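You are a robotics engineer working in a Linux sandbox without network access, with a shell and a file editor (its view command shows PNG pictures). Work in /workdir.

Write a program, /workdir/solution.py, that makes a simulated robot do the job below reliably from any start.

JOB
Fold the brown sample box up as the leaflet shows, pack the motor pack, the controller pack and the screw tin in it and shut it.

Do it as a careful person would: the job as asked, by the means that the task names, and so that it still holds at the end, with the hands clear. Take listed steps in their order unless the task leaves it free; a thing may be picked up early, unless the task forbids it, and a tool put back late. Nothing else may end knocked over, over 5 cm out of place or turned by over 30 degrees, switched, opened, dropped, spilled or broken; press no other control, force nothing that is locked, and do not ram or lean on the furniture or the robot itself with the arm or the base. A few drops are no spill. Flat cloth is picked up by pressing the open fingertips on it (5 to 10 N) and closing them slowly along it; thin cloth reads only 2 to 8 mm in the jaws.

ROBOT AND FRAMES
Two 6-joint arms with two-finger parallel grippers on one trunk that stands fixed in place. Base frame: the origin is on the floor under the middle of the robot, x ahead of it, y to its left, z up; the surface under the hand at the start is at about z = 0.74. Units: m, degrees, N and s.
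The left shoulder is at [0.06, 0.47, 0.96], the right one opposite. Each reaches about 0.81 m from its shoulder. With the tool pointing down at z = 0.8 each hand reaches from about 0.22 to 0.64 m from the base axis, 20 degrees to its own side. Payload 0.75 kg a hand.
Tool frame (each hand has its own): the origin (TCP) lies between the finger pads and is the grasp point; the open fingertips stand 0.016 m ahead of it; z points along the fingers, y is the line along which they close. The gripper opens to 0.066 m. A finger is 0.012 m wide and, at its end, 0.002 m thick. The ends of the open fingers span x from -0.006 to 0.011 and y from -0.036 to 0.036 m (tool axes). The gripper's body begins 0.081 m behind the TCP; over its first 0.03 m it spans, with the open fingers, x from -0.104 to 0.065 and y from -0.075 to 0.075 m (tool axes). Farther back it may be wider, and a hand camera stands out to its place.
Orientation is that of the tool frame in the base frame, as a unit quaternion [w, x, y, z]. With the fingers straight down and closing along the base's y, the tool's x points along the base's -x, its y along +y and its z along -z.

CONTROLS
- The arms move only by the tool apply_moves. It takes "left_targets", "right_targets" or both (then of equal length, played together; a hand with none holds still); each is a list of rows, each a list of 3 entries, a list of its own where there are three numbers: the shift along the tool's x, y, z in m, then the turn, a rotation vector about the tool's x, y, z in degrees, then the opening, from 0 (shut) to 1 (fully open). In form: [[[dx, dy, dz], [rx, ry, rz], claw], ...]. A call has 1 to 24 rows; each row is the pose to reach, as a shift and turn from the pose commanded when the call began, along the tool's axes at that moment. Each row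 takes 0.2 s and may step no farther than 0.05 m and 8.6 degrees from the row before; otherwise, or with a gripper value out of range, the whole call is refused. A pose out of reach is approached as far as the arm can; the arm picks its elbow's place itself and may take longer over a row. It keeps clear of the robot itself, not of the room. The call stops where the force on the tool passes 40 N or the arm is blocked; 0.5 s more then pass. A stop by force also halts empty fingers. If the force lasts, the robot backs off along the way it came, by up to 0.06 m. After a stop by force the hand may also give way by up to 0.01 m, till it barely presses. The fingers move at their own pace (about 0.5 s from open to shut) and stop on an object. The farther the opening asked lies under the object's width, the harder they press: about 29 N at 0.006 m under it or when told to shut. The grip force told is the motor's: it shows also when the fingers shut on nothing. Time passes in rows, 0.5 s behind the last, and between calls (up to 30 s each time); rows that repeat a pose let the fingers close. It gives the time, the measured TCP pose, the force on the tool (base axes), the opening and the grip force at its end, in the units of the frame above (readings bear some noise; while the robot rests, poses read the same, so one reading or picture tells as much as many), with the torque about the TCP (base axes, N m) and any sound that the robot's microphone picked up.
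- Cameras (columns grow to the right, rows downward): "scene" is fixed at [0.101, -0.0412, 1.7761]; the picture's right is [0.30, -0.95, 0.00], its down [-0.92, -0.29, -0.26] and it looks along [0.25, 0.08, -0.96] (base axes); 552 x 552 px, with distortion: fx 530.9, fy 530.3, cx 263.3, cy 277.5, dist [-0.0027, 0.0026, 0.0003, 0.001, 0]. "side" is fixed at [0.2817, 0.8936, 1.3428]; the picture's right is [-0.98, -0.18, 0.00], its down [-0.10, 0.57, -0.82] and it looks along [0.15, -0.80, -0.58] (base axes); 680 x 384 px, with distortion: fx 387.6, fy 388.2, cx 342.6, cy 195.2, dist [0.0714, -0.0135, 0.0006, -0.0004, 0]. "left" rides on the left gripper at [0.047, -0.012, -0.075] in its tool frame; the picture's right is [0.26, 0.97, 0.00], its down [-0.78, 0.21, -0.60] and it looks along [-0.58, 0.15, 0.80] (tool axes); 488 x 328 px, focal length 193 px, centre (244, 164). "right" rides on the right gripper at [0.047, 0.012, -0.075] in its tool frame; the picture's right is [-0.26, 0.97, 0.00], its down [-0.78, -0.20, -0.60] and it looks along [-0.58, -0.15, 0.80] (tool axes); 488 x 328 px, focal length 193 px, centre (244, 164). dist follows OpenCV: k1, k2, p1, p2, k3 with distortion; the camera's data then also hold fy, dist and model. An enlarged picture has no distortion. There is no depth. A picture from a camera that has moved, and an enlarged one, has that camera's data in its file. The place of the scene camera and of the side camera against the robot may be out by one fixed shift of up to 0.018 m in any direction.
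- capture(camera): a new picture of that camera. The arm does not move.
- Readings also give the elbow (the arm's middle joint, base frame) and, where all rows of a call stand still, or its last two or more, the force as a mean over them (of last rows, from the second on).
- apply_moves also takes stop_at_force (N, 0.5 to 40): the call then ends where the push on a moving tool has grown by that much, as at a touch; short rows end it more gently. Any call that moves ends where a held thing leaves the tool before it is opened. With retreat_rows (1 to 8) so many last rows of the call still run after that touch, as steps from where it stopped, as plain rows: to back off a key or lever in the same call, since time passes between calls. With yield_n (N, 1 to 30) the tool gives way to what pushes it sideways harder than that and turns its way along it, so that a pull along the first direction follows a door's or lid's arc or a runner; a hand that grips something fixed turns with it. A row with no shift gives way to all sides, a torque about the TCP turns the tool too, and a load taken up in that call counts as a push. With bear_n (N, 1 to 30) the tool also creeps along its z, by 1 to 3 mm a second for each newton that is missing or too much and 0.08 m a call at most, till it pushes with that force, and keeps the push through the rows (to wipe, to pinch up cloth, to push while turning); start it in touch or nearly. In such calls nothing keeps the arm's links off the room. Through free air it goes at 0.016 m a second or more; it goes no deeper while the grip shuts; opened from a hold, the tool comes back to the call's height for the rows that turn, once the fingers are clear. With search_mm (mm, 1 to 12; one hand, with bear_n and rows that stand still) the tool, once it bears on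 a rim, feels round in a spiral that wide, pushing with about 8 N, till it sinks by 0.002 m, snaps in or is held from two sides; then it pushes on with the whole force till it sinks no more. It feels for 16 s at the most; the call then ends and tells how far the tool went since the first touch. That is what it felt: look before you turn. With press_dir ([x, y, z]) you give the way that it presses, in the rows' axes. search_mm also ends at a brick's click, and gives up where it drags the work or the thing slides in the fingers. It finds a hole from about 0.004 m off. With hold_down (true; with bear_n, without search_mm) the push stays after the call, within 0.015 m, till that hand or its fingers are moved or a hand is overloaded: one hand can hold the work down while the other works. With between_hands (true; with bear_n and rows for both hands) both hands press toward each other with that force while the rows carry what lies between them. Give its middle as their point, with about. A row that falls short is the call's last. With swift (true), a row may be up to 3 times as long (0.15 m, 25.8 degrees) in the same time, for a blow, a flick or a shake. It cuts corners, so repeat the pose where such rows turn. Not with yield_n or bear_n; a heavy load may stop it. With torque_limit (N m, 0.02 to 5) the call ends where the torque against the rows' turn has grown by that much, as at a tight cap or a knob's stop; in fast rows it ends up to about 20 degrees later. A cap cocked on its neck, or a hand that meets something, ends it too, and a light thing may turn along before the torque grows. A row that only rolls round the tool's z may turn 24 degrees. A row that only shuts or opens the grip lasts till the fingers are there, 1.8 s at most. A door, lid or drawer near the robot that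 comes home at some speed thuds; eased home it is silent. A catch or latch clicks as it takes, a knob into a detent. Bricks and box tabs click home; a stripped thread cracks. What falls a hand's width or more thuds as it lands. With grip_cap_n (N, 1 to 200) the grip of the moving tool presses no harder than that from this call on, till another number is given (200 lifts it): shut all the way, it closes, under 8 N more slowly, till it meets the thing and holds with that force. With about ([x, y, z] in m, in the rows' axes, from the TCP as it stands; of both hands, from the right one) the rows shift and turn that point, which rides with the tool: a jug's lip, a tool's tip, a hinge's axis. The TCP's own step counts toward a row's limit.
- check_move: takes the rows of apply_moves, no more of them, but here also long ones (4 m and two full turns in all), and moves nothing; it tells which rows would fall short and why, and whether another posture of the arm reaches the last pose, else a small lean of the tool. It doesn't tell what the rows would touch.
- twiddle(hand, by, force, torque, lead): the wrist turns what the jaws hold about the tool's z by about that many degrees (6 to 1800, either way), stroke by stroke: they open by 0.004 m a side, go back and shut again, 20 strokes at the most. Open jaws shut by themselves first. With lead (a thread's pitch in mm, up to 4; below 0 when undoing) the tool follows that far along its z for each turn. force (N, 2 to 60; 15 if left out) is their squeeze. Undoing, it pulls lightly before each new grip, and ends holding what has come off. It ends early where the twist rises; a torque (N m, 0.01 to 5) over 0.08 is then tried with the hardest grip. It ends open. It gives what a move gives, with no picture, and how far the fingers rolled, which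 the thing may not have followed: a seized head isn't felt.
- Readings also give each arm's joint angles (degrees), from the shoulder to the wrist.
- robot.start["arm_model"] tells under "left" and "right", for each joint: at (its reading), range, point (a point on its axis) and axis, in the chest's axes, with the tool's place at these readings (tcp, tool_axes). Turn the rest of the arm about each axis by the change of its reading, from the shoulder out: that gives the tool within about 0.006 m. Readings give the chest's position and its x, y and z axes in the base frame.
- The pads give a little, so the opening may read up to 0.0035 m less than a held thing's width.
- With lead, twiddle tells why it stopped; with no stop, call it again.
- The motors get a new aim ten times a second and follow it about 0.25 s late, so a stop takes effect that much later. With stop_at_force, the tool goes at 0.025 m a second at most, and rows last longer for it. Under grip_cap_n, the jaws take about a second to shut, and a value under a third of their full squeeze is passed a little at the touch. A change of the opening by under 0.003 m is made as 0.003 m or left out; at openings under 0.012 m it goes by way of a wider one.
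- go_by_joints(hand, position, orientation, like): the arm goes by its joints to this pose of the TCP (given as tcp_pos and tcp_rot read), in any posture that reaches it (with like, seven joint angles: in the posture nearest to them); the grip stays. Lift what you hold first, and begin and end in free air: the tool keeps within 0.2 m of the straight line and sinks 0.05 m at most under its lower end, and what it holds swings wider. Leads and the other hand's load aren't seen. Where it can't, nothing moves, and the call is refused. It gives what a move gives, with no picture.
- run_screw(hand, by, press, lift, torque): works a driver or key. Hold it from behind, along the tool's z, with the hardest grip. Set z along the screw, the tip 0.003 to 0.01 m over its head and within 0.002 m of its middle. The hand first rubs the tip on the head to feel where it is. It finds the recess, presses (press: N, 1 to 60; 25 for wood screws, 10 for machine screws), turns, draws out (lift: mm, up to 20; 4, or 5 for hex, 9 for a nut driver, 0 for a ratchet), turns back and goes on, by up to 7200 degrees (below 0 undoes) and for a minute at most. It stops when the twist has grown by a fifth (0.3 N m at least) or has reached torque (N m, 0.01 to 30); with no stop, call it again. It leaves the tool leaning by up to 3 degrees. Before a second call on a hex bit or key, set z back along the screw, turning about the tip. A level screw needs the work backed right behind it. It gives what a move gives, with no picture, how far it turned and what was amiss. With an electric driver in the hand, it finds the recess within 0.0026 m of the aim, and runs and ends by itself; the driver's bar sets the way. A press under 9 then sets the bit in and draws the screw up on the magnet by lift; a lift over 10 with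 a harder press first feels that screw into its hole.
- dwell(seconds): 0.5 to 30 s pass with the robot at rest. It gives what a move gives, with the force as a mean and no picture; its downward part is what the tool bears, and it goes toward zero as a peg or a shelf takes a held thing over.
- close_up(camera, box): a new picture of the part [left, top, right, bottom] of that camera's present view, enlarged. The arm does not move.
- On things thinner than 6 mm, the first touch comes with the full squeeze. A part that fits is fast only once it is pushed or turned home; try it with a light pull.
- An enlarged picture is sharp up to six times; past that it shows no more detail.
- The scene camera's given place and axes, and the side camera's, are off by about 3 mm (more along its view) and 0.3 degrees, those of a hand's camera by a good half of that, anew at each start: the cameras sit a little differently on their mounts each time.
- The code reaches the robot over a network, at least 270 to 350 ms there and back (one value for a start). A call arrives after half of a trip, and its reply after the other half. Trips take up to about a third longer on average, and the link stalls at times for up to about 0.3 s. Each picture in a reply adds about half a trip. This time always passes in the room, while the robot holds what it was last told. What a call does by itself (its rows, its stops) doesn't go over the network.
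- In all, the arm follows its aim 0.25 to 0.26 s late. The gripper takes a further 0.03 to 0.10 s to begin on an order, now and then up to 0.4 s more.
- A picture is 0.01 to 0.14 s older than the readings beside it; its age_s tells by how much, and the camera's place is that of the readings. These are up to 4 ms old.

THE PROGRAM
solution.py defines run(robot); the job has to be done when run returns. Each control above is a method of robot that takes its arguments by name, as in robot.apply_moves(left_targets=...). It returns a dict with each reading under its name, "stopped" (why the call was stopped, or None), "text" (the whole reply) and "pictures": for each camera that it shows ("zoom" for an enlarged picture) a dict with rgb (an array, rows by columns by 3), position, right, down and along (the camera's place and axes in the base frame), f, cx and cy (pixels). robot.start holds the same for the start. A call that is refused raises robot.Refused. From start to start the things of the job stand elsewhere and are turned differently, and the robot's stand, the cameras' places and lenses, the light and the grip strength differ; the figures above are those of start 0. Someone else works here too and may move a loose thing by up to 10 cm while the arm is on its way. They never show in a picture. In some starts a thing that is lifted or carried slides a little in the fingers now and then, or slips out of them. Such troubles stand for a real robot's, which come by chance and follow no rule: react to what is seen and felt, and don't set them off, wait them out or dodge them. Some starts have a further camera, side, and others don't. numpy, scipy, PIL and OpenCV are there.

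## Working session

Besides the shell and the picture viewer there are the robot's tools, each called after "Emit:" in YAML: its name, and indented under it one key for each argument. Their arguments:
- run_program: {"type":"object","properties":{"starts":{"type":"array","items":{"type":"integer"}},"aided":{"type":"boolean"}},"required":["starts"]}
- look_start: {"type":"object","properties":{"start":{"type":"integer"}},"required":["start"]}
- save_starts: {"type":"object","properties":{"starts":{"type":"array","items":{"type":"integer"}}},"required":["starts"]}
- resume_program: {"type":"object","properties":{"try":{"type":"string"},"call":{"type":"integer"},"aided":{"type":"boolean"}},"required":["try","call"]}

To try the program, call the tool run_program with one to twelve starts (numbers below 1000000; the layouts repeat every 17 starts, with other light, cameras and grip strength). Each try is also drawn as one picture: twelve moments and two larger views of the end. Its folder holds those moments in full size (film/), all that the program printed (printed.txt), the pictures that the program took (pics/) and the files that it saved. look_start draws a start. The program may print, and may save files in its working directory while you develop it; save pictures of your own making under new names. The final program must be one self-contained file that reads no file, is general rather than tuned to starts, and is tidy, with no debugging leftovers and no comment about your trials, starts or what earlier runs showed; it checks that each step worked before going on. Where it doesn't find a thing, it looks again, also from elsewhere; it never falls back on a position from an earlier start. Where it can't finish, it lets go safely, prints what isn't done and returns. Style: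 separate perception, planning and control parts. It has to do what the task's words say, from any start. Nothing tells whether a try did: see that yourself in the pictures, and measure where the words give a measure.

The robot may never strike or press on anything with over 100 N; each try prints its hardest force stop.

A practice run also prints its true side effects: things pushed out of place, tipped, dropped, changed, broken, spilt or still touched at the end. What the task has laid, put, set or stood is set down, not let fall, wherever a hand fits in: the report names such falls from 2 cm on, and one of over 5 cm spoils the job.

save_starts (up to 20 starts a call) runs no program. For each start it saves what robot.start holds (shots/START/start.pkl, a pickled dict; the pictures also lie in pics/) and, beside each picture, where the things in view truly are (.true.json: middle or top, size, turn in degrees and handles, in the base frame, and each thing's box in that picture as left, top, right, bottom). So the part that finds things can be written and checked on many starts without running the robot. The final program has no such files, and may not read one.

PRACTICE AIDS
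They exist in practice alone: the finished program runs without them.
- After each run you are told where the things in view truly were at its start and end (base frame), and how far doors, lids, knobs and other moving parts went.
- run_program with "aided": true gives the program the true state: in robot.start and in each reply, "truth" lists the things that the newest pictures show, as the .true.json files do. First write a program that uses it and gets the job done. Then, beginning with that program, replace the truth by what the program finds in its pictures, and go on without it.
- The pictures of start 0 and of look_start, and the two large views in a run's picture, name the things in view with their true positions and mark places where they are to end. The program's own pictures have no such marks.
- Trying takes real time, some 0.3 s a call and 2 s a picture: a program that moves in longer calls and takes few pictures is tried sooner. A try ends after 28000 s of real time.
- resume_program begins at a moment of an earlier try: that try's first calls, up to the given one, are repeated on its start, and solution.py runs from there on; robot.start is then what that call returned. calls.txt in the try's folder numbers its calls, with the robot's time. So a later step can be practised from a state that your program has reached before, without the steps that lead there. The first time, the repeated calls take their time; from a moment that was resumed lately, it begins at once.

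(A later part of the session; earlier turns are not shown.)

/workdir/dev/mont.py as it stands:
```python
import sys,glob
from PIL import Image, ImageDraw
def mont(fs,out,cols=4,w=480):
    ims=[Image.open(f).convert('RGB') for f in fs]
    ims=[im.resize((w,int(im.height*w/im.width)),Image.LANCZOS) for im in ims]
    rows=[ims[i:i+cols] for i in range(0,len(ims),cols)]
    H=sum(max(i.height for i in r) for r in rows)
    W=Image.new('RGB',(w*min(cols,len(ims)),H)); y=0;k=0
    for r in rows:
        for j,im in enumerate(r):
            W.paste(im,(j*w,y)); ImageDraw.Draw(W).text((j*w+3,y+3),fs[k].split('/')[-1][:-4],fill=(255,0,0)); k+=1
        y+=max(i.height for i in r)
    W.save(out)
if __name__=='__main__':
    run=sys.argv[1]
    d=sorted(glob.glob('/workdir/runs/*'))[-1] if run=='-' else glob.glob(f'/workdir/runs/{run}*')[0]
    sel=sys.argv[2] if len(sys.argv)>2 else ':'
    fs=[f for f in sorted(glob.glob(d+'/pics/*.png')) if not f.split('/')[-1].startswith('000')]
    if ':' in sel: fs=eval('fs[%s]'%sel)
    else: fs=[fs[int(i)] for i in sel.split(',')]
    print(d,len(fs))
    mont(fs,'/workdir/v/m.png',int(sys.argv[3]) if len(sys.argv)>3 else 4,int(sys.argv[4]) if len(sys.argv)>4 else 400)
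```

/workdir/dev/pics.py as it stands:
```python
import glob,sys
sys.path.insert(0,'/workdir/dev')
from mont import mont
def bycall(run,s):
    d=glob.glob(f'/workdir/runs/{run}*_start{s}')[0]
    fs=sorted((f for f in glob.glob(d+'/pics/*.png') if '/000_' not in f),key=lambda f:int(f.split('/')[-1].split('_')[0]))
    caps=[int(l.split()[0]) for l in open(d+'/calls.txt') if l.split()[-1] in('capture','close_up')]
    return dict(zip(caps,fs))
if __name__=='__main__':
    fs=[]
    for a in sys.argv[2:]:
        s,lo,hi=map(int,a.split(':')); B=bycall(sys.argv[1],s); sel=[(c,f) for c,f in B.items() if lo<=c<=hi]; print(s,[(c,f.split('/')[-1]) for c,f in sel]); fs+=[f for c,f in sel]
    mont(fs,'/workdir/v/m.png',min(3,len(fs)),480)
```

View /workdir/v/m.png

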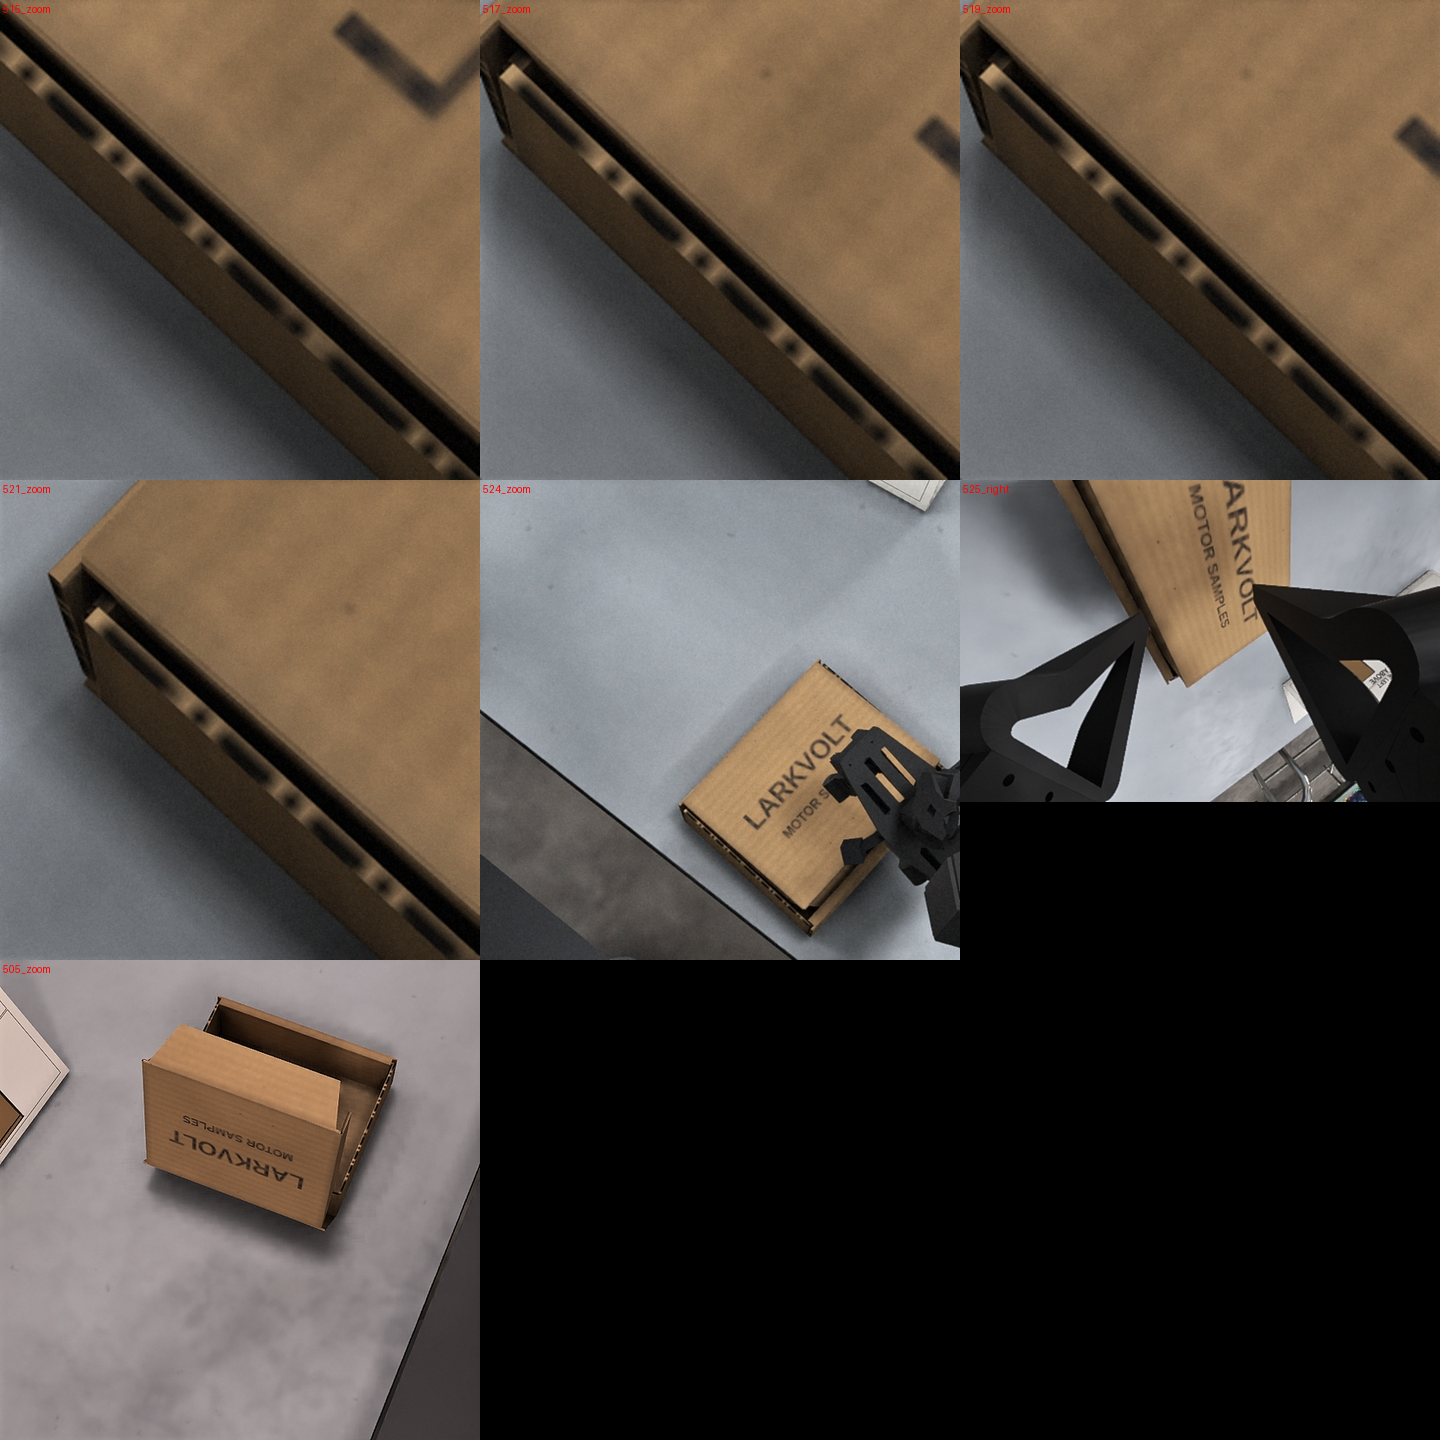

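```bash
cd /workdir && for f in runs/06[45]_start*/log.txt; do grep -B1 "The box is folded" $f | grep LOOK | sed -E "s/.*tilt [0-9]+ ([0-9\/]+) .*'back wall', ([0-9]+), ([0-9.]+)\), \('lid', ([0-9]+), ([0-9.]+).*/\2 \4 \3 \5/" | awk -v f=$f '{printf "%s meas %d+%d=%d true %.0f | ", substr(f,6,12), $1,$2,$1+$2, $3+$4}'; done; echo; grep -E " (reach|laid|carried|check|ITEMS) " runs/065_start8/log.txt | sed -n 8,42p | sed -E "s/ITEMS.*\('con', /ITEMS /" | cut -c1-100 | tr '\n' ';'; python3 dev/pics.py 065 8:406:410 8:422:427
```

```text
064_start0/l meas 88+92=180 true 181 | 064_start1/l meas 89+89=178 true 182 | 064_start13/ meas 88+95=183 true 180 | 064_start14/ meas 88+93=181 true 181 | 064_start15/ meas 89+92=181 true 181 | 064_start6/l meas 89+93=182 true 180 | 064_start9/l meas 87+93=180 true 181 | 065_start10/ meas 95+77=172 true 171 | 065_start11/ meas 88+92=180 true 179 | 065_start12/ meas 89+92=181 true 177 | 065_start16/ meas 89+92=181 true 180 | 065_start2/l meas 88+92=180 true 182 | 065_start3/l meas 89+92=181 true 177 | 065_start4/l meas 87+93=180 true 180 | 065_start5/l meas 89+90=179 true 180 | 
391 check screw tin 0.8891;394 reach motor pack 0.8302 [ 0.0005  0.     -1.    ];398 carried motor pack 0.0509 True 0.0509;401 laid motor pack 0.7185 [-0.006 -0.003  0.   ];406 reach controller pack 0.393 [0.001 0.003 0.   ];422 ITEMS array([  0.208,  -0.047, -89.   ]), array([ 2., -2.]))];427 reach controller pack 0.4374 [0.002  0.0035 1.    ];434 ITEMS array([  0.224,  -0.013, -88.   ]), array([2., 0.]))];438 reach controller pack 0.3724 [ 0.003   0.0015 -2.5   ];442 ITEMS array([  0.224,  -0.013, -88.   ]), array([2., 0.]))];446 reach controller pack 0.4301 [ 0.002  0.002 -1.   ];453 ITEMS array([  0.228,   0.021, -89.   ]), array([ 2., -1.]))];457 reach controller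 pack 0.56 [0.002  0.0025 1.    ];464 ITEMS array([  0.231,   0.057, -90.   ]), array([ 2., -1.]))];468 reach controller pack 0.6726 [0.001  0.0025 0.    ];475 ITEMS array([  0.227,   0.018, -91.   ]), array([ 2., -1.]))];479 reach controller pack 0.5022 [0.0015 0.002  1.    ];486 ITEMS array([  0.23 ,   0.054, -90.5  ]), array([ 2., -1.]))];490 reach controller pack 0.6961 [0.001 0.003 0.   ];497 ITEMS array([  0.226,   0.014, -91.   ]), array([ 2., -1.]))];501 reach controller pack 0.5475 [0.002 0.003 1.5  ];508 ITEMS array([  0.23 ,   0.049, -92.5  ]), array([ 2., -1.]))];511 check screw tin 0.8829;511 check motor pack 0.7035;511 check controller pack 0.772;515 reach controller pack 0.6636 [0.0015 0.003  1.    ];522 ITEMS array([  0.225,   0.01 , -91.5  ]), array([ 2., -1.]))];526 reach controller pack 0.5558 [ 0.001   0.0025 -1.    ];533 ITEMS array([ 0.231,  0.046, 87.5  ]), array([ 2., -1.]))];537 reach controller pack 0.6519 [0.0015 0.003  0.    ];544 ITEMS array([  0.227,   0.007, -91.5  ]), array([ 2., -1.]))];548 reach controller pack 0.5182 [0.0015 0.003  0.    ];555 ITEMS array([ 0.231,  0.042, 87.5  ]), array([ 2., -2.]))];559 reach controller pack 0.644 [0.002 0.003 0.   ];566 ITEMS array([ 0.226,  0.003, 87.5  ]), array([ 2., -1.]))];8 [(406, '453_left.png'), (410, '458_scene.png')]
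8 [(422, '470_right.png'), (427, '476_left.png')]
```

View /workdir/v/m.png

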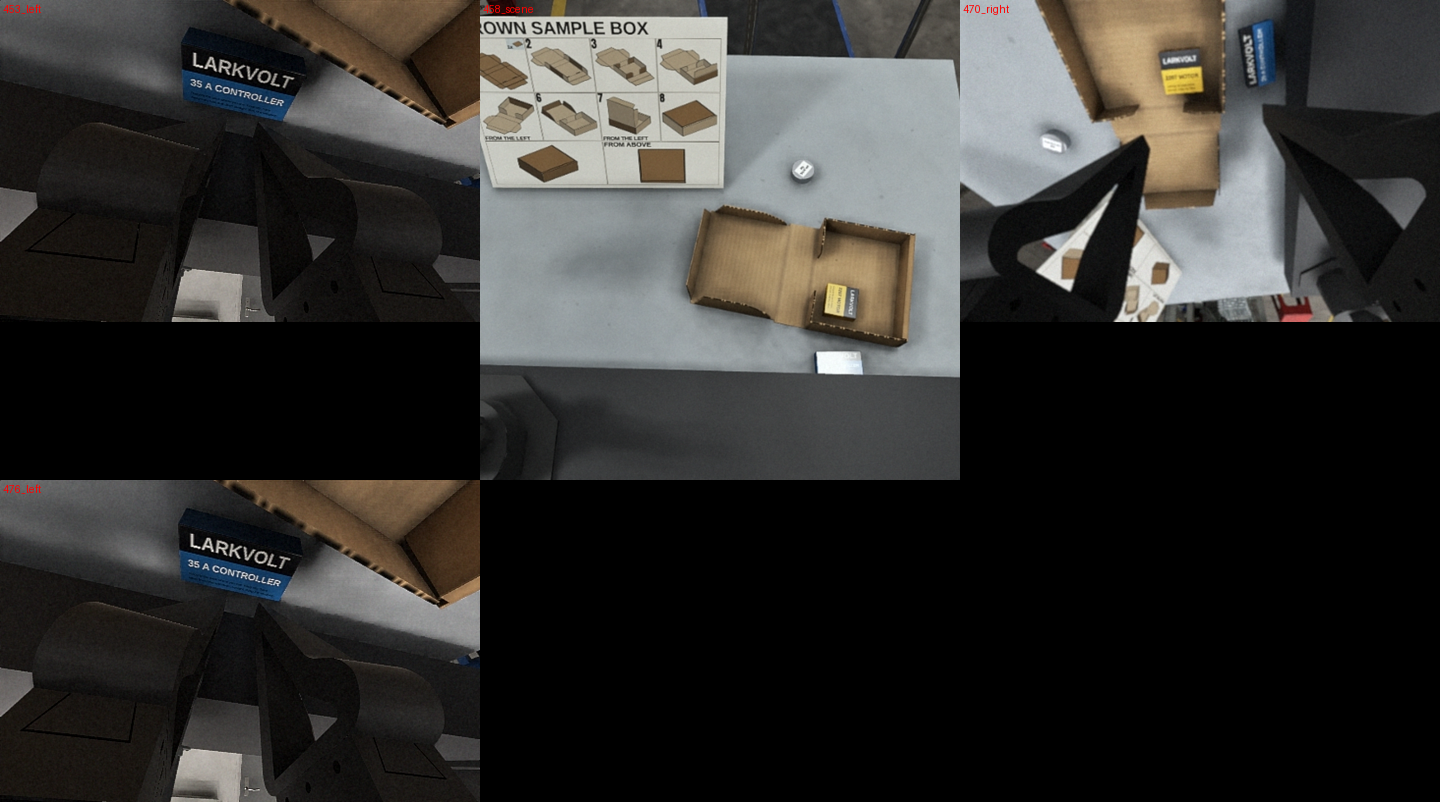

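```bash
cd /workdir; ls; wc -l src/*; cat build.py
```

```text
build.py
dev
pics
runs
shots
solution.py
src
start0
tools_truth.py
v
   210 src/0_common.py
   122 src/1_arm.py
   641 src/2_perception.py
   493 src/3_paths.py
   330 src/4_planner.py
   330 src/5_control.py
   576 src/6_job.py
  2702 total
import glob,sys,json
s=''.join(open(f).read() for f in sorted(glob.glob('/workdir/src/[0-9]*.py')))
if sys.argv[1:2]==['final']:
    s=''.join(l for l in s.splitlines(True) if not l.rstrip().endswith('# DEV'))
else:
    s+=open('/workdir/dev/devblock.py').read().replace('DEVCFG = {}','DEVCFG = dict(%s)'%','.join(sys.argv[1:]))
compile(s,'solution.py','exec'); open('/workdir/solution.py','w').write(s); print(len(s.splitlines()),'lines')
```

```bash
cd /workdir; cat src/6_job.py
```

```text
# =============================================================================
# The job
# =============================================================================

class Job:
    """Does the stages in the leaflet's order, and checks each before the next."""

    ATTEMPTS = 4

    def __init__(self, robot):
        self.rig = Rig(robot)
        self.eyes = Eyes(self.rig)
        self.stages = plan_stages()
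        self.done = 0
        self.box = self.room = self.box_planner = self.item_planner = None
        self.angles = dict.fromkeys(PANELS, 0.0)
        self.items, self.packed = {}, False

    def run(self):
        self.survey()
        works = (self.fold_side, self.fold_side, self.fold_ears, self.fold_ears, self.roll_front_wall, self.tuck_ears,
                 self.fold_wing, self.fold_wing, self.fold_flap, self.pack, self.shut)
        while self.done < len(self.stages):
            dev_checkpoint(self)  # DEV
            self.do_stage(self.stages[self.done], works[self.done])
            self.done += 1

    def do_stage(self, stage, work):
        """After a failure the hands go clear, and the work starts again from what is seen then."""
        for attempt in range(1, self.ATTEMPTS + 1):
            try:
                if attempt > 1:
                    self.clear_hands()
                    self.look(creases=stage.creases)
                if attempt == 1 or self.box_planner.stage_room(self.done, np.array([self.box]))[0] < 6:
                    self.make_room()
                return work(stage)
            except Trouble as trouble:
                print(f"{stage.name}, attempt {attempt}: {trouble}")
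        raise Trouble(f"{self.ATTEMPTS} attempts have failed")

    # ------------------------------------------------------------- looking

    def survey(self):
        """Finds everything, and calibrates the cameras and arms on the flat blank."""
        if self.room: return  # DEV
        for hand in HANDS:
            self.rig.jump(hand, PARKS[hand])
        for _ in range(3):
            scene = self.eyes.scene()
            score, self.box = search_box(scene, Place(0.4, 0.15, 0), {}, 0.35, 66)
            leaflet = find_leaflet(scene)
            if score > 0.4 and leaflet:
                break
        else:
            raise Trouble("the blank and the leaflet are not both in sight")
        linkages = {hand: arm.linkage for hand, arm in self.rig.arms.items()}
        self.room = Room(linkages, TableTop([scene]), leaflet)
        views = self.calibrate()
        scene = self.eyes.scene()
        self.room = Room(linkages, TableTop([scene] + views), find_leaflet(scene) or leaflet)
        self.box_planner, self.item_planner = BoxPlanner(self.room, self.stages), ItemPlanner(self.room)
        self.look()
        self.find_items(list(ITEMS))

    def calibrate(self):
        """Returns the hands' pictures, which also show how far the table extends."""
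        misalignments = {hand: arm.misalignment for hand, arm in self.rig.arms.items()}
        for shift in (0, 0.03):
            before, views = self.eyes.close_up(box_corners(self.box, {})), []
            for hand in HANDS:
                for view in calibration_views(hand, self.box, shift):
                    if self.room.of_path(Path(hand, view=[view]), [(0, 0, 0)])[0] > 0:
                        self.travel(hand, placed(Place(0, 0, 0), [view])[0])
                        views.append((hand, self.rig.read_joints(hand), self.eyes.take(hand)))
                self.park(hand)
            after = self.eyes.close_up(box_corners(self.box, {}))
            places = [fit_box([(picture, 1e-6, 1e-6)], search_box(picture, self.box, {}, 0.12, 30)[1], {}).place
                      for picture in (before, after)]
            self.box = places[1]
            if places[0].distance(places[1]) > 0.003:
                continue
            box, scene_error, used = calibrate([after], views, misalignments, self.box)
            if min(used[hand] for hand in HANDS) >= 4:
                self.box, self.eyes.scene_error = box, scene_error
                for hand in HANDS:
                    self.eyes.whites[hand] = np.median([view[2].white for view in views if view[0] == hand], 0)
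                return [picture.moved(misalignments[hand].camera_error(joints, picture.position))
                        for hand, joints, picture in views]
        raise Trouble("the hands' cameras do not see the blank well enough")

    def look(self, hand=None, creases=(), hoped=None):
        """Measures the box's place again, and the angles of the named creases.

        Angles that are `hoped` for are believed only if the pictures bear them out.
        """
        def close_up(place):
            corners = [box_corners(place, each) for each in (angles, angles | dict.fromkeys(creases, 0))]
            return self.eyes.close_up(np.vstack(corners)), 0.0002, 0.0002

        angles = self.angles | (hoped or {})
        views = [close_up(self.box)] + ([(self.eyes.from_hand(hand), 0.003, 0.012)] if hand else [])
        dev_angles(self, angles)  # DEV
        fit, measured = locate_box(views, self.box, angles, creases)
        if fit.matched < max(30, 0.6 * fit.expected):
            place = search_box(self.eyes.scene(), self.box, angles | measured, 0.14, 36)[1]
            views[0] = close_up(place)
            fit, measured = max((fit, measured), locate_box(views, place, angles, creases),
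                                key=lambda each: each[0].matched)
            if fit.matched < max(25, 0.45 * fit.expected):
                dev_looked(self, views, fit, creases)  # DEV
                raise Trouble("the box is not to be seen as it should be")
        self.box, self.angles = fit.place, angles | measured
        dev_looked(self, views, fit, creases)  # DEV

    def find_items(self, names):
        """Searches for things with the scene camera, and then from above with the hands'."""
        def pictures():
            yield self.eyes.scene()
            yield self.eyes.close_up(np.array(list(product((0.2, 0.66), (-0.36, 0.14), [TABLE]))))
            for hand, view in search_views():
                if self.room.of_path(Path(hand, view=[view]), [(0, 0, 0)])[0] > 0:
                    self.park(HANDS[hand == "left"])
                    self.travel(hand, placed(Place(0, 0, 0), [view])[0])
                    yield self.eyes.from_hand(hand)

        missing, doubtful = list(names), dict.fromkeys(names, (0.42, None))
        for picture in pictures():
            covers = [self.room.leaflet.corners()] + [item_points(name, place) for name, place in self.items.items()
                                                      if name not in missing]
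            for hidden in (BoxModel(self.box, self.angles).panel_corners(), []):
                for name, (score, place) in search_items(picture, missing, self.room.table, covers + hidden).items():
                    if score > 0.6:
                        self.items[name] = place
                        covers.append(item_points(name, place))
                        missing.remove(name)
                    elif score > doubtful[name][0]:
                        doubtful[name] = score, place
                if not missing:
                    dev_items(self)  # DEV
                    return
        # A thing that has fallen on its edge matches its model poorly; the fingers will tell.
        for name in missing:
            if doubtful[name][1] is None:
                raise Trouble(f"the {name} cannot be found")
            self.items[name] = doubtful[name][1]

    def check_items(self):
        """Makes sure that the things still lie where they were seen last."""
        self.park("right")
        scene, moved = self.eyes.scene(), []
        for name, place in self.items.items():
            if scene.shows(item_points(name, place), 10).all():
                score, seen = fit_item(scene, name, place, CARD * self.lies_packed(name), span=0.005, turn=8)
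                dev_note("check", name, score)  # DEV
                if score > 0.5:
                    self.items[name] = seen
                else:
                    moved.append(name)
        if moved:
            self.park("left")
            self.find_items(moved)

    # -------------------------------------------------------------- moving

    def obstacles(self, but=None, height=0.007):
        points = np.vstack([box_points(self.box, self.angles, 0.008), [(0, 0, 9)]]
                           + [item_points(name, place) for name, place in self.items.items() if name != but])
        return cKDTree(points[points[:, 2] > TABLE + height])

    def travel(self, hand, goal):
        loose = self.obstacles()
        other = cKDTree(gripper_points(*self.rig.arms[HANDS[hand == "left"]].aim()[:3]))

        def clearance(points):
            gaps = np.minimum(loose.query(points)[0] - 0.005, other.query(points)[0] - 0.02)
            return np.minimum(self.room.clearance(points), gaps / MM)

        self.rig.travel(hand, goal, clearance)

    def park(self, hand):
        if np.linalg.norm(self.rig.arms[hand].aim().position - PARKS[hand].position) > 0.05:
            self.travel(hand, PARKS[hand])

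    def clear_hands(self):
        for step, hand in product((self.rig.withdraw, self.park), HANDS[::-1]):
            try:
                step(hand)
            except Trouble as trouble:
                print(f"the {hand} hand is not clear: {trouble}")

    def follow(self, path, *legs, **options):
        ways = [w for leg in legs for w in path.legs[leg]]
        return self.rig.move({path.hand: placed(self.box, ways)}, **options)

    def approach(self, paths, held=False, creases=()):
        """Brings a hand to the start of its work. A box that is not held may have been moved meanwhile."""
        for _ in range(3):
            path, before = self.room.choose(paths, [self.box]), self.box
            hover = placed(self.box, path.legs["hover"])
            self.travel(path.hand, hover[0])
            if not held:
                self.look(path.hand, creases)
            if before.distance(self.box) < 0.015:
                if len(hover) > 1 or before.distance(self.box) > 0.002:
                    self.follow(path, "hover")
                return path
        raise Trouble("the box keeps moving")

    def pinch(self, path, cap):
        """Closes on a wall from above."""
        self.follow(path, "grip", hold=1, cap=NO_CAP)
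        self.follow(path, "shut", cap=cap)
        if not 0.0008 < self.rig.opening(path.hand) < 0.014:
            raise Trouble("the fingers have missed the card")

    def make_room(self):
        """Puts the things out of the way, and the box where the hands can do this stage."""
        for _ in range(3):
            goal, path = self.box_planner.next_place(self.done, self.box)
            if self.done == 0 or path:
                self.clear_things()
            if path is None:
                return
            self.move_box(path, goal)

    def move_box(self, path, goal):
        self.park(HANDS[path.hand == "left"])
        self.approach([path])
        if "shut" in path.legs:
            self.pinch(path, 14)
            steps = passage(self.box, goal)
        else:
            self.follow(path, "grip", "hold", step=0.004, hold=1)
            steps = passage(self.box, goal._replace(yaw=self.box.yaw))
        if self.room.of_path(path, steps).min() < -5:
            raise Trouble("the box is out of reach")
        self.rig.move({path.hand: [placed(step, path.legs["hold"])[0] for step in steps]},
                      step=0.012, turn_step=3, hold=1)
        self.box = steps[-1]
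        self.follow(path, "leave", step=0.025 if "shut" in path.legs else 0.01)
        self.look(path.hand)

    # ---------------------------------------------------------- the things

    def clear_things(self):
        if self.packed:
            return
        if self.done:
            self.check_items()
        area = self.box_planner.needed_area(self.done, self.box)
        tree = cKDTree(area)
        for _ in range(12):
            blocking = [name for name, place in self.items.items()
                        if tree.query(place.to_base(item_rim(name)[0])[:, :2])[0].min() < 0.01
                        and not (self.stages[self.done].name == "packing" and self.lies_packed(name))]
            if not blocking:
                return
            blocking.sort(key=lambda name: self.items[name].y)
            self.shift_one(blocking, area)
        raise Trouble("the things cannot be got out of the way")

    def shift_one(self, names, area):
        """Moves the first of the things that can be grasped, else slides one."""
        box_area = footprint(self.box, self.angles)[:, :2]
        for name in names:
            others = [place for other, place in self.items.items() if other != name]
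            transfer = self.item_planner.aside(name, self.items[name], area, others, box_area, self.obstacles(name))
            if transfer and transfer.steps[0].distance(transfer.steps[-1], 0) > 0.015:
                return self.carry(name, transfer, 0)
        for name in names:
            taken = np.vstack([box_area] + [item_points(other, place)[:, :2]
                                            for other, place in self.items.items() if other != name])
            transfer = self.item_planner.nudge(name, self.items[name], taken, self.obstacles(name))
            if transfer:
                return self.slide(name, transfer)
        raise Trouble(f"no hand can get at the {names[0]}")

    def reach_for(self, name, transfer):
        """Hovers over a thing and looks. Returns the steps, fitted to where it lies, or None if it is gone."""
        path, steps = transfer
        self.park(HANDS[path.hand == "left"])
        self.travel(path.hand, placed(steps[0], path.legs["hover"])[0])
        known = self.items[name]
        score, seen = fit_item(self.eyes.from_hand(path.hand), name, known, turn=15)
        dev_note("reach", name, score, np.subtract(seen, known))  # DEV
        if score < 0.4:
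            self.refind(name, path.hand)
            return None
        change = np.subtract(seen, known)
        return [Place(*(step + share * change)) for step, share in zip(steps, np.linspace(1, 0, len(steps)))]

    def refind(self, name, hand):
        self.rig.withdraw(hand)
        self.park(hand)
        self.find_items([name])

    def slide(self, name, transfer):
        path, steps = transfer.path, self.reach_for(name, transfer)
        if steps:
            self.rig.move({path.hand: placed(steps[0], path.legs["grip"] + path.legs["hold"])}, step=0.006, hold=1)
            self.rig.move({path.hand: [placed(step, path.legs["hold"])[0] for step in steps]}, step=0.01, hold=1)
            self.rig.move({path.hand: placed(steps[-1], path.legs["leave"])}, step=0.01)
            self.refind(name, path.hand)

    def carry(self, name, transfer, floor):
        """Takes a thing, carries it as low as what lies between allows, and sets it down."""
        path, steps = transfer.path, self.reach_for(name, transfer)
        if not steps:
            return False
        hand, grasp, width = path.hand, path.legs["grip"][0], ITEMS[name].width

        def at(step, height, **changes):
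            return placed(step, [raised(grasp, height, **changes)])[0]

        self.rig.move({hand: [at(steps[0], 0.03), at(steps[0], 0)]}, step=0.012)
        self.rig.move({hand: [at(steps[0], 0, claw=0)]}, hold=4, cap=14)
        gap = self.rig.opening(hand)
        if abs(gap - ITEMS[name].height) < 0.005:
            topple = self.item_planner.topple(name, path, steps[0], self.obstacles(name))
            self.rig.move({hand: placed(steps[0], topple.legs["sweep"])}, step=0.005)
        points = self.obstacles(name, 0).data
        near = [np.linalg.norm(points[:, :2] - step[:2], axis=1) < 0.075 for step in steps]
        heights = [points[close, 2].max(initial=TABLE) - TABLE + 0.012 for close in near]
        held = (abs(gap - width) < 0.007
                and self.rig.move({hand: [at(step, height, claw=0) for step, height in zip(steps, heights)]}, step=0.02, carrying=True)
                and self.rig.opening(hand) > gap - 0.005)
        if held:
            down = at(steps[-1], floor, claw=0)._replace(push=vec(0, 0, -3))
            held = self.rig.move({hand: [at(steps[-1], floor + 0.01, claw=0), down]}, step=0.008, hold=1, carrying=True)
        dev_note("carried", name, gap, held, self.rig.opening(hand))  # DEV
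        if not held:
            self.refind(name, hand)
            return False
        self.rig.move({hand: [down._replace(claw=min(FULL, gap + 0.013))]}, hold=2)
        self.rig.move({hand: [at(steps[-1], 0.07, claw=min(FULL, gap + 0.013))]}, step=0.015)
        expected = steps[-1]._replace(yaw=self.items[name].yaw + steps[-1].yaw - transfer.steps[0].yaw)
        score, self.items[name] = fit_item(self.eyes.from_hand(hand), name, expected, floor, turn=15)
        dev_note("laid", name, score, np.subtract(self.items[name], expected))  # DEV
        if score < 0.4:
            self.refind(name, hand)
        return True

    def lies_packed(self, name):
        """Whether a thing lies in the box, clear of where the wings and the flap go."""
        x, y, _ = self.box.to_own(self.items[name].to_base(item_rim(name)[0])).T
        return np.abs(x).max() < 0.082 and -0.06 < y.min() and y.max() < 0.069

    def pack(self, _stage):
        self.park("left")
        self.look()
        self.check_items()
        dev_stand(self)  # DEV
        for _ in range(10):
            loose = [name for name in ITEMS if not self.lies_packed(name)]
            if loose:
                name = loose[0]
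                transfer = self.item_planner.into_box(name, self.items[name], self.box, self.obstacles(name))
                if transfer:
                    self.carry(name, transfer, CARD)
                else:
                    self.shift_one([name], footprint(self.box, self.angles)[:, :2])
                continue
            self.check_items()
            self.look()
            if all(map(self.lies_packed, ITEMS)):
                self.packed, self.items = True, {}
                return
        raise Trouble("not all the things are in the box")

    # ------------------------------------------------------------- folding

    def fold_up(self, paths, enough, goal):
        """Raises a flat panel, stroke by stroke, until it rests at `enough` or more."""
        name = paths[0].name
        self.park(HANDS[paths[0].hand == "left"])
        folder, before = None, None
        for _ in range(7):
            if self.angles[name] >= enough:
                return folder
            if folder is None:
                folder = Folder(self, self.room.choose(paths, [self.box]))
                before = self.box
                folder.hover(self.angles[name])
                self.look(folder.hand)
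                if before.distance(self.box) > 0.012:
                    folder = None
                    continue
            angle = folder.lift() if self.angles[name] < 6 else folder.turn(self.angles[name], goal)
            self.angles[name] = angle
            self.look(None if name == "inner wall" else folder.hand, [name])
        raise Trouble(f"the {name} does not stay up")

    def fold_side(self, stage):
        self.fold_up(stage.paths["fold"], 66, 137)

    def fold_wing(self, stage):
        name = stage.name
        folder = self.fold_up(stage.paths["fold"], 70, 170)
        for _ in range(3):
            if self.angles[name] >= 92:
                return
            if folder is None:
                folder = Folder(self, self.room.choose(stage.paths["fold"], [self.box]))
                folder.hover(self.angles[name])
                self.look(folder.hand)
            self.angles[name] = folder.flatten()
            self.look(folder.hand, [name])
        if self.angles[name] < 88:
            raise Trouble(f"the {name} does not stay upright")

    def fold_flap(self, stage):
        self.fold_up(stage.paths["fold"], 54, 130)

    def work_on_ears(self, stage, leg, result, enough, **options):
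        """One hand holds the box down while the other does each ear that needs it."""
        ears = stage.creases
        self.park(stage.paths[ears[0]][0].hand)
        holder = self.approach(stage.paths["hold"])
        self.follow(holder, "hold", step=0.005)
        for name in ears:
            for _ in range(2):
                if self.angles[name] < enough:
                    path = self.approach(stage.paths[name])
                    self.follow(path, leg, cap=NO_CAP, **options)
                    self.follow(path, "leave", **options)
                    self.angles[name] = result
                    self.look(path.hand, [name])
        self.follow(holder, "leave", step=0.012)
        if min(self.angles[name] for name in ears) < enough:
            raise Trouble("an ear does not stay in")

    def fold_ears(self, stage):
        self.work_on_ears(stage, "turn", 75, 60, turn_step=6.6)

    def tuck_ears(self, stage):
        self.work_on_ears(stage, "sweep", 88, 83, step=0.012)

    def roll_front_wall(self, stage):
        """Raises the front wall, rolls the inner wall in and seats its tabs."""
        if self.angles["inner wall"] > 65:
            self.unroll(stage)
        if self.angles["front wall"] < 8:
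            self.fold_up(stage.paths["fold"], 7, 0)
        self.rig.withdraw("right")
        holder = self.approach(stage.paths["hold"])
        self.pinch(holder, 25)
        self.follow(holder, "hold")
        self.angles["near side"] = 90
        roll = self.approach(roll_paths(self.angles["inner wall"]))
        self.angles.update({"near side": 78, "front wall": 50, "inner wall": 100})
        for leg in ("lift", "over", "down", "round"):
            self.follow(roll, leg, step=0.006, turn_step=4)
            if np.linalg.norm(self.rig.lag("right")) > 0.019:
                raise Trouble("the finger is caught on the front wall")
        dev_abort("roll")  # DEV
        self.rig.heard = ""
        self.follow(roll, "close", step=0.004, turn_step=3, hold=2)
        self.pinch_double_wall(roll)
        self.follow(holder, "leave")
        self.seat_tabs(stage, roll)
        self.look("right", ["front wall"], stage.angles)
        if self.angles["front wall"] < 76:
            self.angles.update({"wall top": 0, "inner wall": 100})
            raise Trouble("the front wall has come undone")

    def unroll(self, stage):
        self.park("right")
        holder = self.approach(hold_paths("left", 0.15))
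        self.follow(holder, "hold", step=0.005)
        self.follow(self.approach(unroll_paths(), held=True), "sweep", "leave", step=0.008)
        self.follow(holder, "leave", step=0.012)
        self.park("right")
        dev_fresh(self, "front wall", "wall top", "inner wall")  # DEV
        self.look(None, stage.creases, {"front wall": 20, "inner wall": 45})

    def pinch_double_wall(self, pincher):
        """Closes on both walls at the floor, where the fingers have the longest lever."""
        for _ in range(3):
            self.follow(pincher, "sink", step=0.004, turn_step=3, hold=2, cap=NO_CAP)
            self.follow(pincher, "pinch", step=0.004, turn_step=3, hold=2)
            self.follow(pincher, "shut", hold=8)
            dev_fresh(self, "wall top", "inner wall")  # DEV
            if self.rig.opening("right") < 0.0105:
                break
        if not 0.005 < self.rig.opening("right") < 0.015:
            raise Trouble("the fingers have not closed on the double wall")

    def seat_tabs(self, stage, pincher):
        """One hand bears on the double wall while the other eases its pinch, until the tabs click."""
        seat = self.approach(stage.paths["seat"], held=True)
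        for attempt in range(3):
            if attempt:
                self.pinch_double_wall(pincher)
            self.follow(seat, "touch", step=0.006)
            self.follow(seat, "press", step=0.002)
            for cap in (7, 5, 3, 2, 1):
                if "click" not in self.rig.heard:
                    self.follow(pincher, "shut", hold=4, cap=cap)
                    dev_fresh(self, "wall top", "inner wall")  # DEV
            if "click" in self.rig.heard:
                break
            self.follow(seat, "touch", step=0.004)
        self.follow(pincher, "leave")
        self.follow(seat, "leave", step=0.01)
        if "click" not in self.rig.heard:
            raise Trouble("the tabs have not clicked into their slots")

    # ------------------------------------------------------------- the lid

    def lid_angles(self):
        return [max(0, self.angles[name]) for name in ("back wall", "lid", "flap")]

    def lid_is_ajar(self):
        """Whether there is room for a finger under the lid's edge."""
        return on_lid(*self.lid_angles()[:2], 142.7, 0)[1] > 50

    def raise_lid(self, stage):
        holder = self.approach(stage.paths["hold"])
        self.pinch(holder, 18)
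        self.follow(holder, "hold")
        lifter = self.approach(raise_paths(*self.lid_angles()))
        self.pinch(lifter, 14)
        self.follow(lifter, "swing", "leave", step=0.015, turn_step=5)
        self.follow(holder, "leave")
        self.angles.update({"back wall": 18, "lid": 12, "flap": 45})
        self.park("left")
        dev_fresh(self, "back wall", "lid", "flap")  # DEV

    def shut(self, stage):
        """The left hand pushes the lid over; the right backs the tray and then guides the flap in."""
        if not self.lid_is_ajar():
            self.raise_lid(stage)
        guide = self.approach(stage.paths["guide"], creases=stage.creases)
        if not self.lid_is_ajar():
            raise Trouble("the lid has not come up")
        self.follow(guide, "stop", step=0.008)
        pusher = self.approach(lid_push_paths(*self.lid_angles()), held=True)
        self.together(pusher, guide, ("up", None), ("wall", "back"), ("wings", "firm"), ("slack", "stop"), (None, "over"))
        self.check_lid(90, 61, 12, "the lid has not come over")
        self.angles["flap"] = 68
        self.together(pusher, guide, ("meet", "meet"), ("bend", "bend"))
        dev_try(lambda: self.look("right", ["lid", "flap"], {"lid": 65, "flap": 92}))  # DEV
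        dev_abort("flap")  # DEV
        self.together(pusher, guide, ("enter", "enter"))
        if self.rig.lag("right")[2] > 0.016:
            raise Trouble("the flap does not go down behind the front wall")
        self.together(pusher, guide, ("home", "home"), ("leave", None), (None, "leave"))
        self.park("left")
        self.check_lid(88, 92, 8, "the lid does not stay down", flap=88)

    def together(self, left, right, *pairs):
        """Both hands follow their paths, a pair of legs at a time."""
        for names in pairs:
            legs = {path.hand: placed(self.box, path.legs[name]) for path, name in zip((left, right), names) if name}
            self.rig.move(legs, step=0.008, turn_step=4)
            dev_fresh(self, "back wall", "lid", "flap", "near wing")  # DEV

    def check_lid(self, back, lid, tolerance, complaint, **hoped):
        self.look("right", ["back wall", "lid"], {"back wall": back, "lid": lid, **hoped})
        if self.angles["back wall"] + self.angles["lid"] < back + lid - tolerance:
            raise Trouble(complaint)


def run(robot):
    job = Job(robot)
    job = dev_start(job, robot)  # DEV
    try:
        job.run()
    except Trouble as trouble:
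        print(f"Stopped: {trouble}. Not done: {', '.join(stage.name for stage in job.stages[job.done:])}.")
    else:
        print("The box is folded, packed and shut.")
    if job.room is not None:
        job.clear_hands()
    dev_end(job)  # DEV
```

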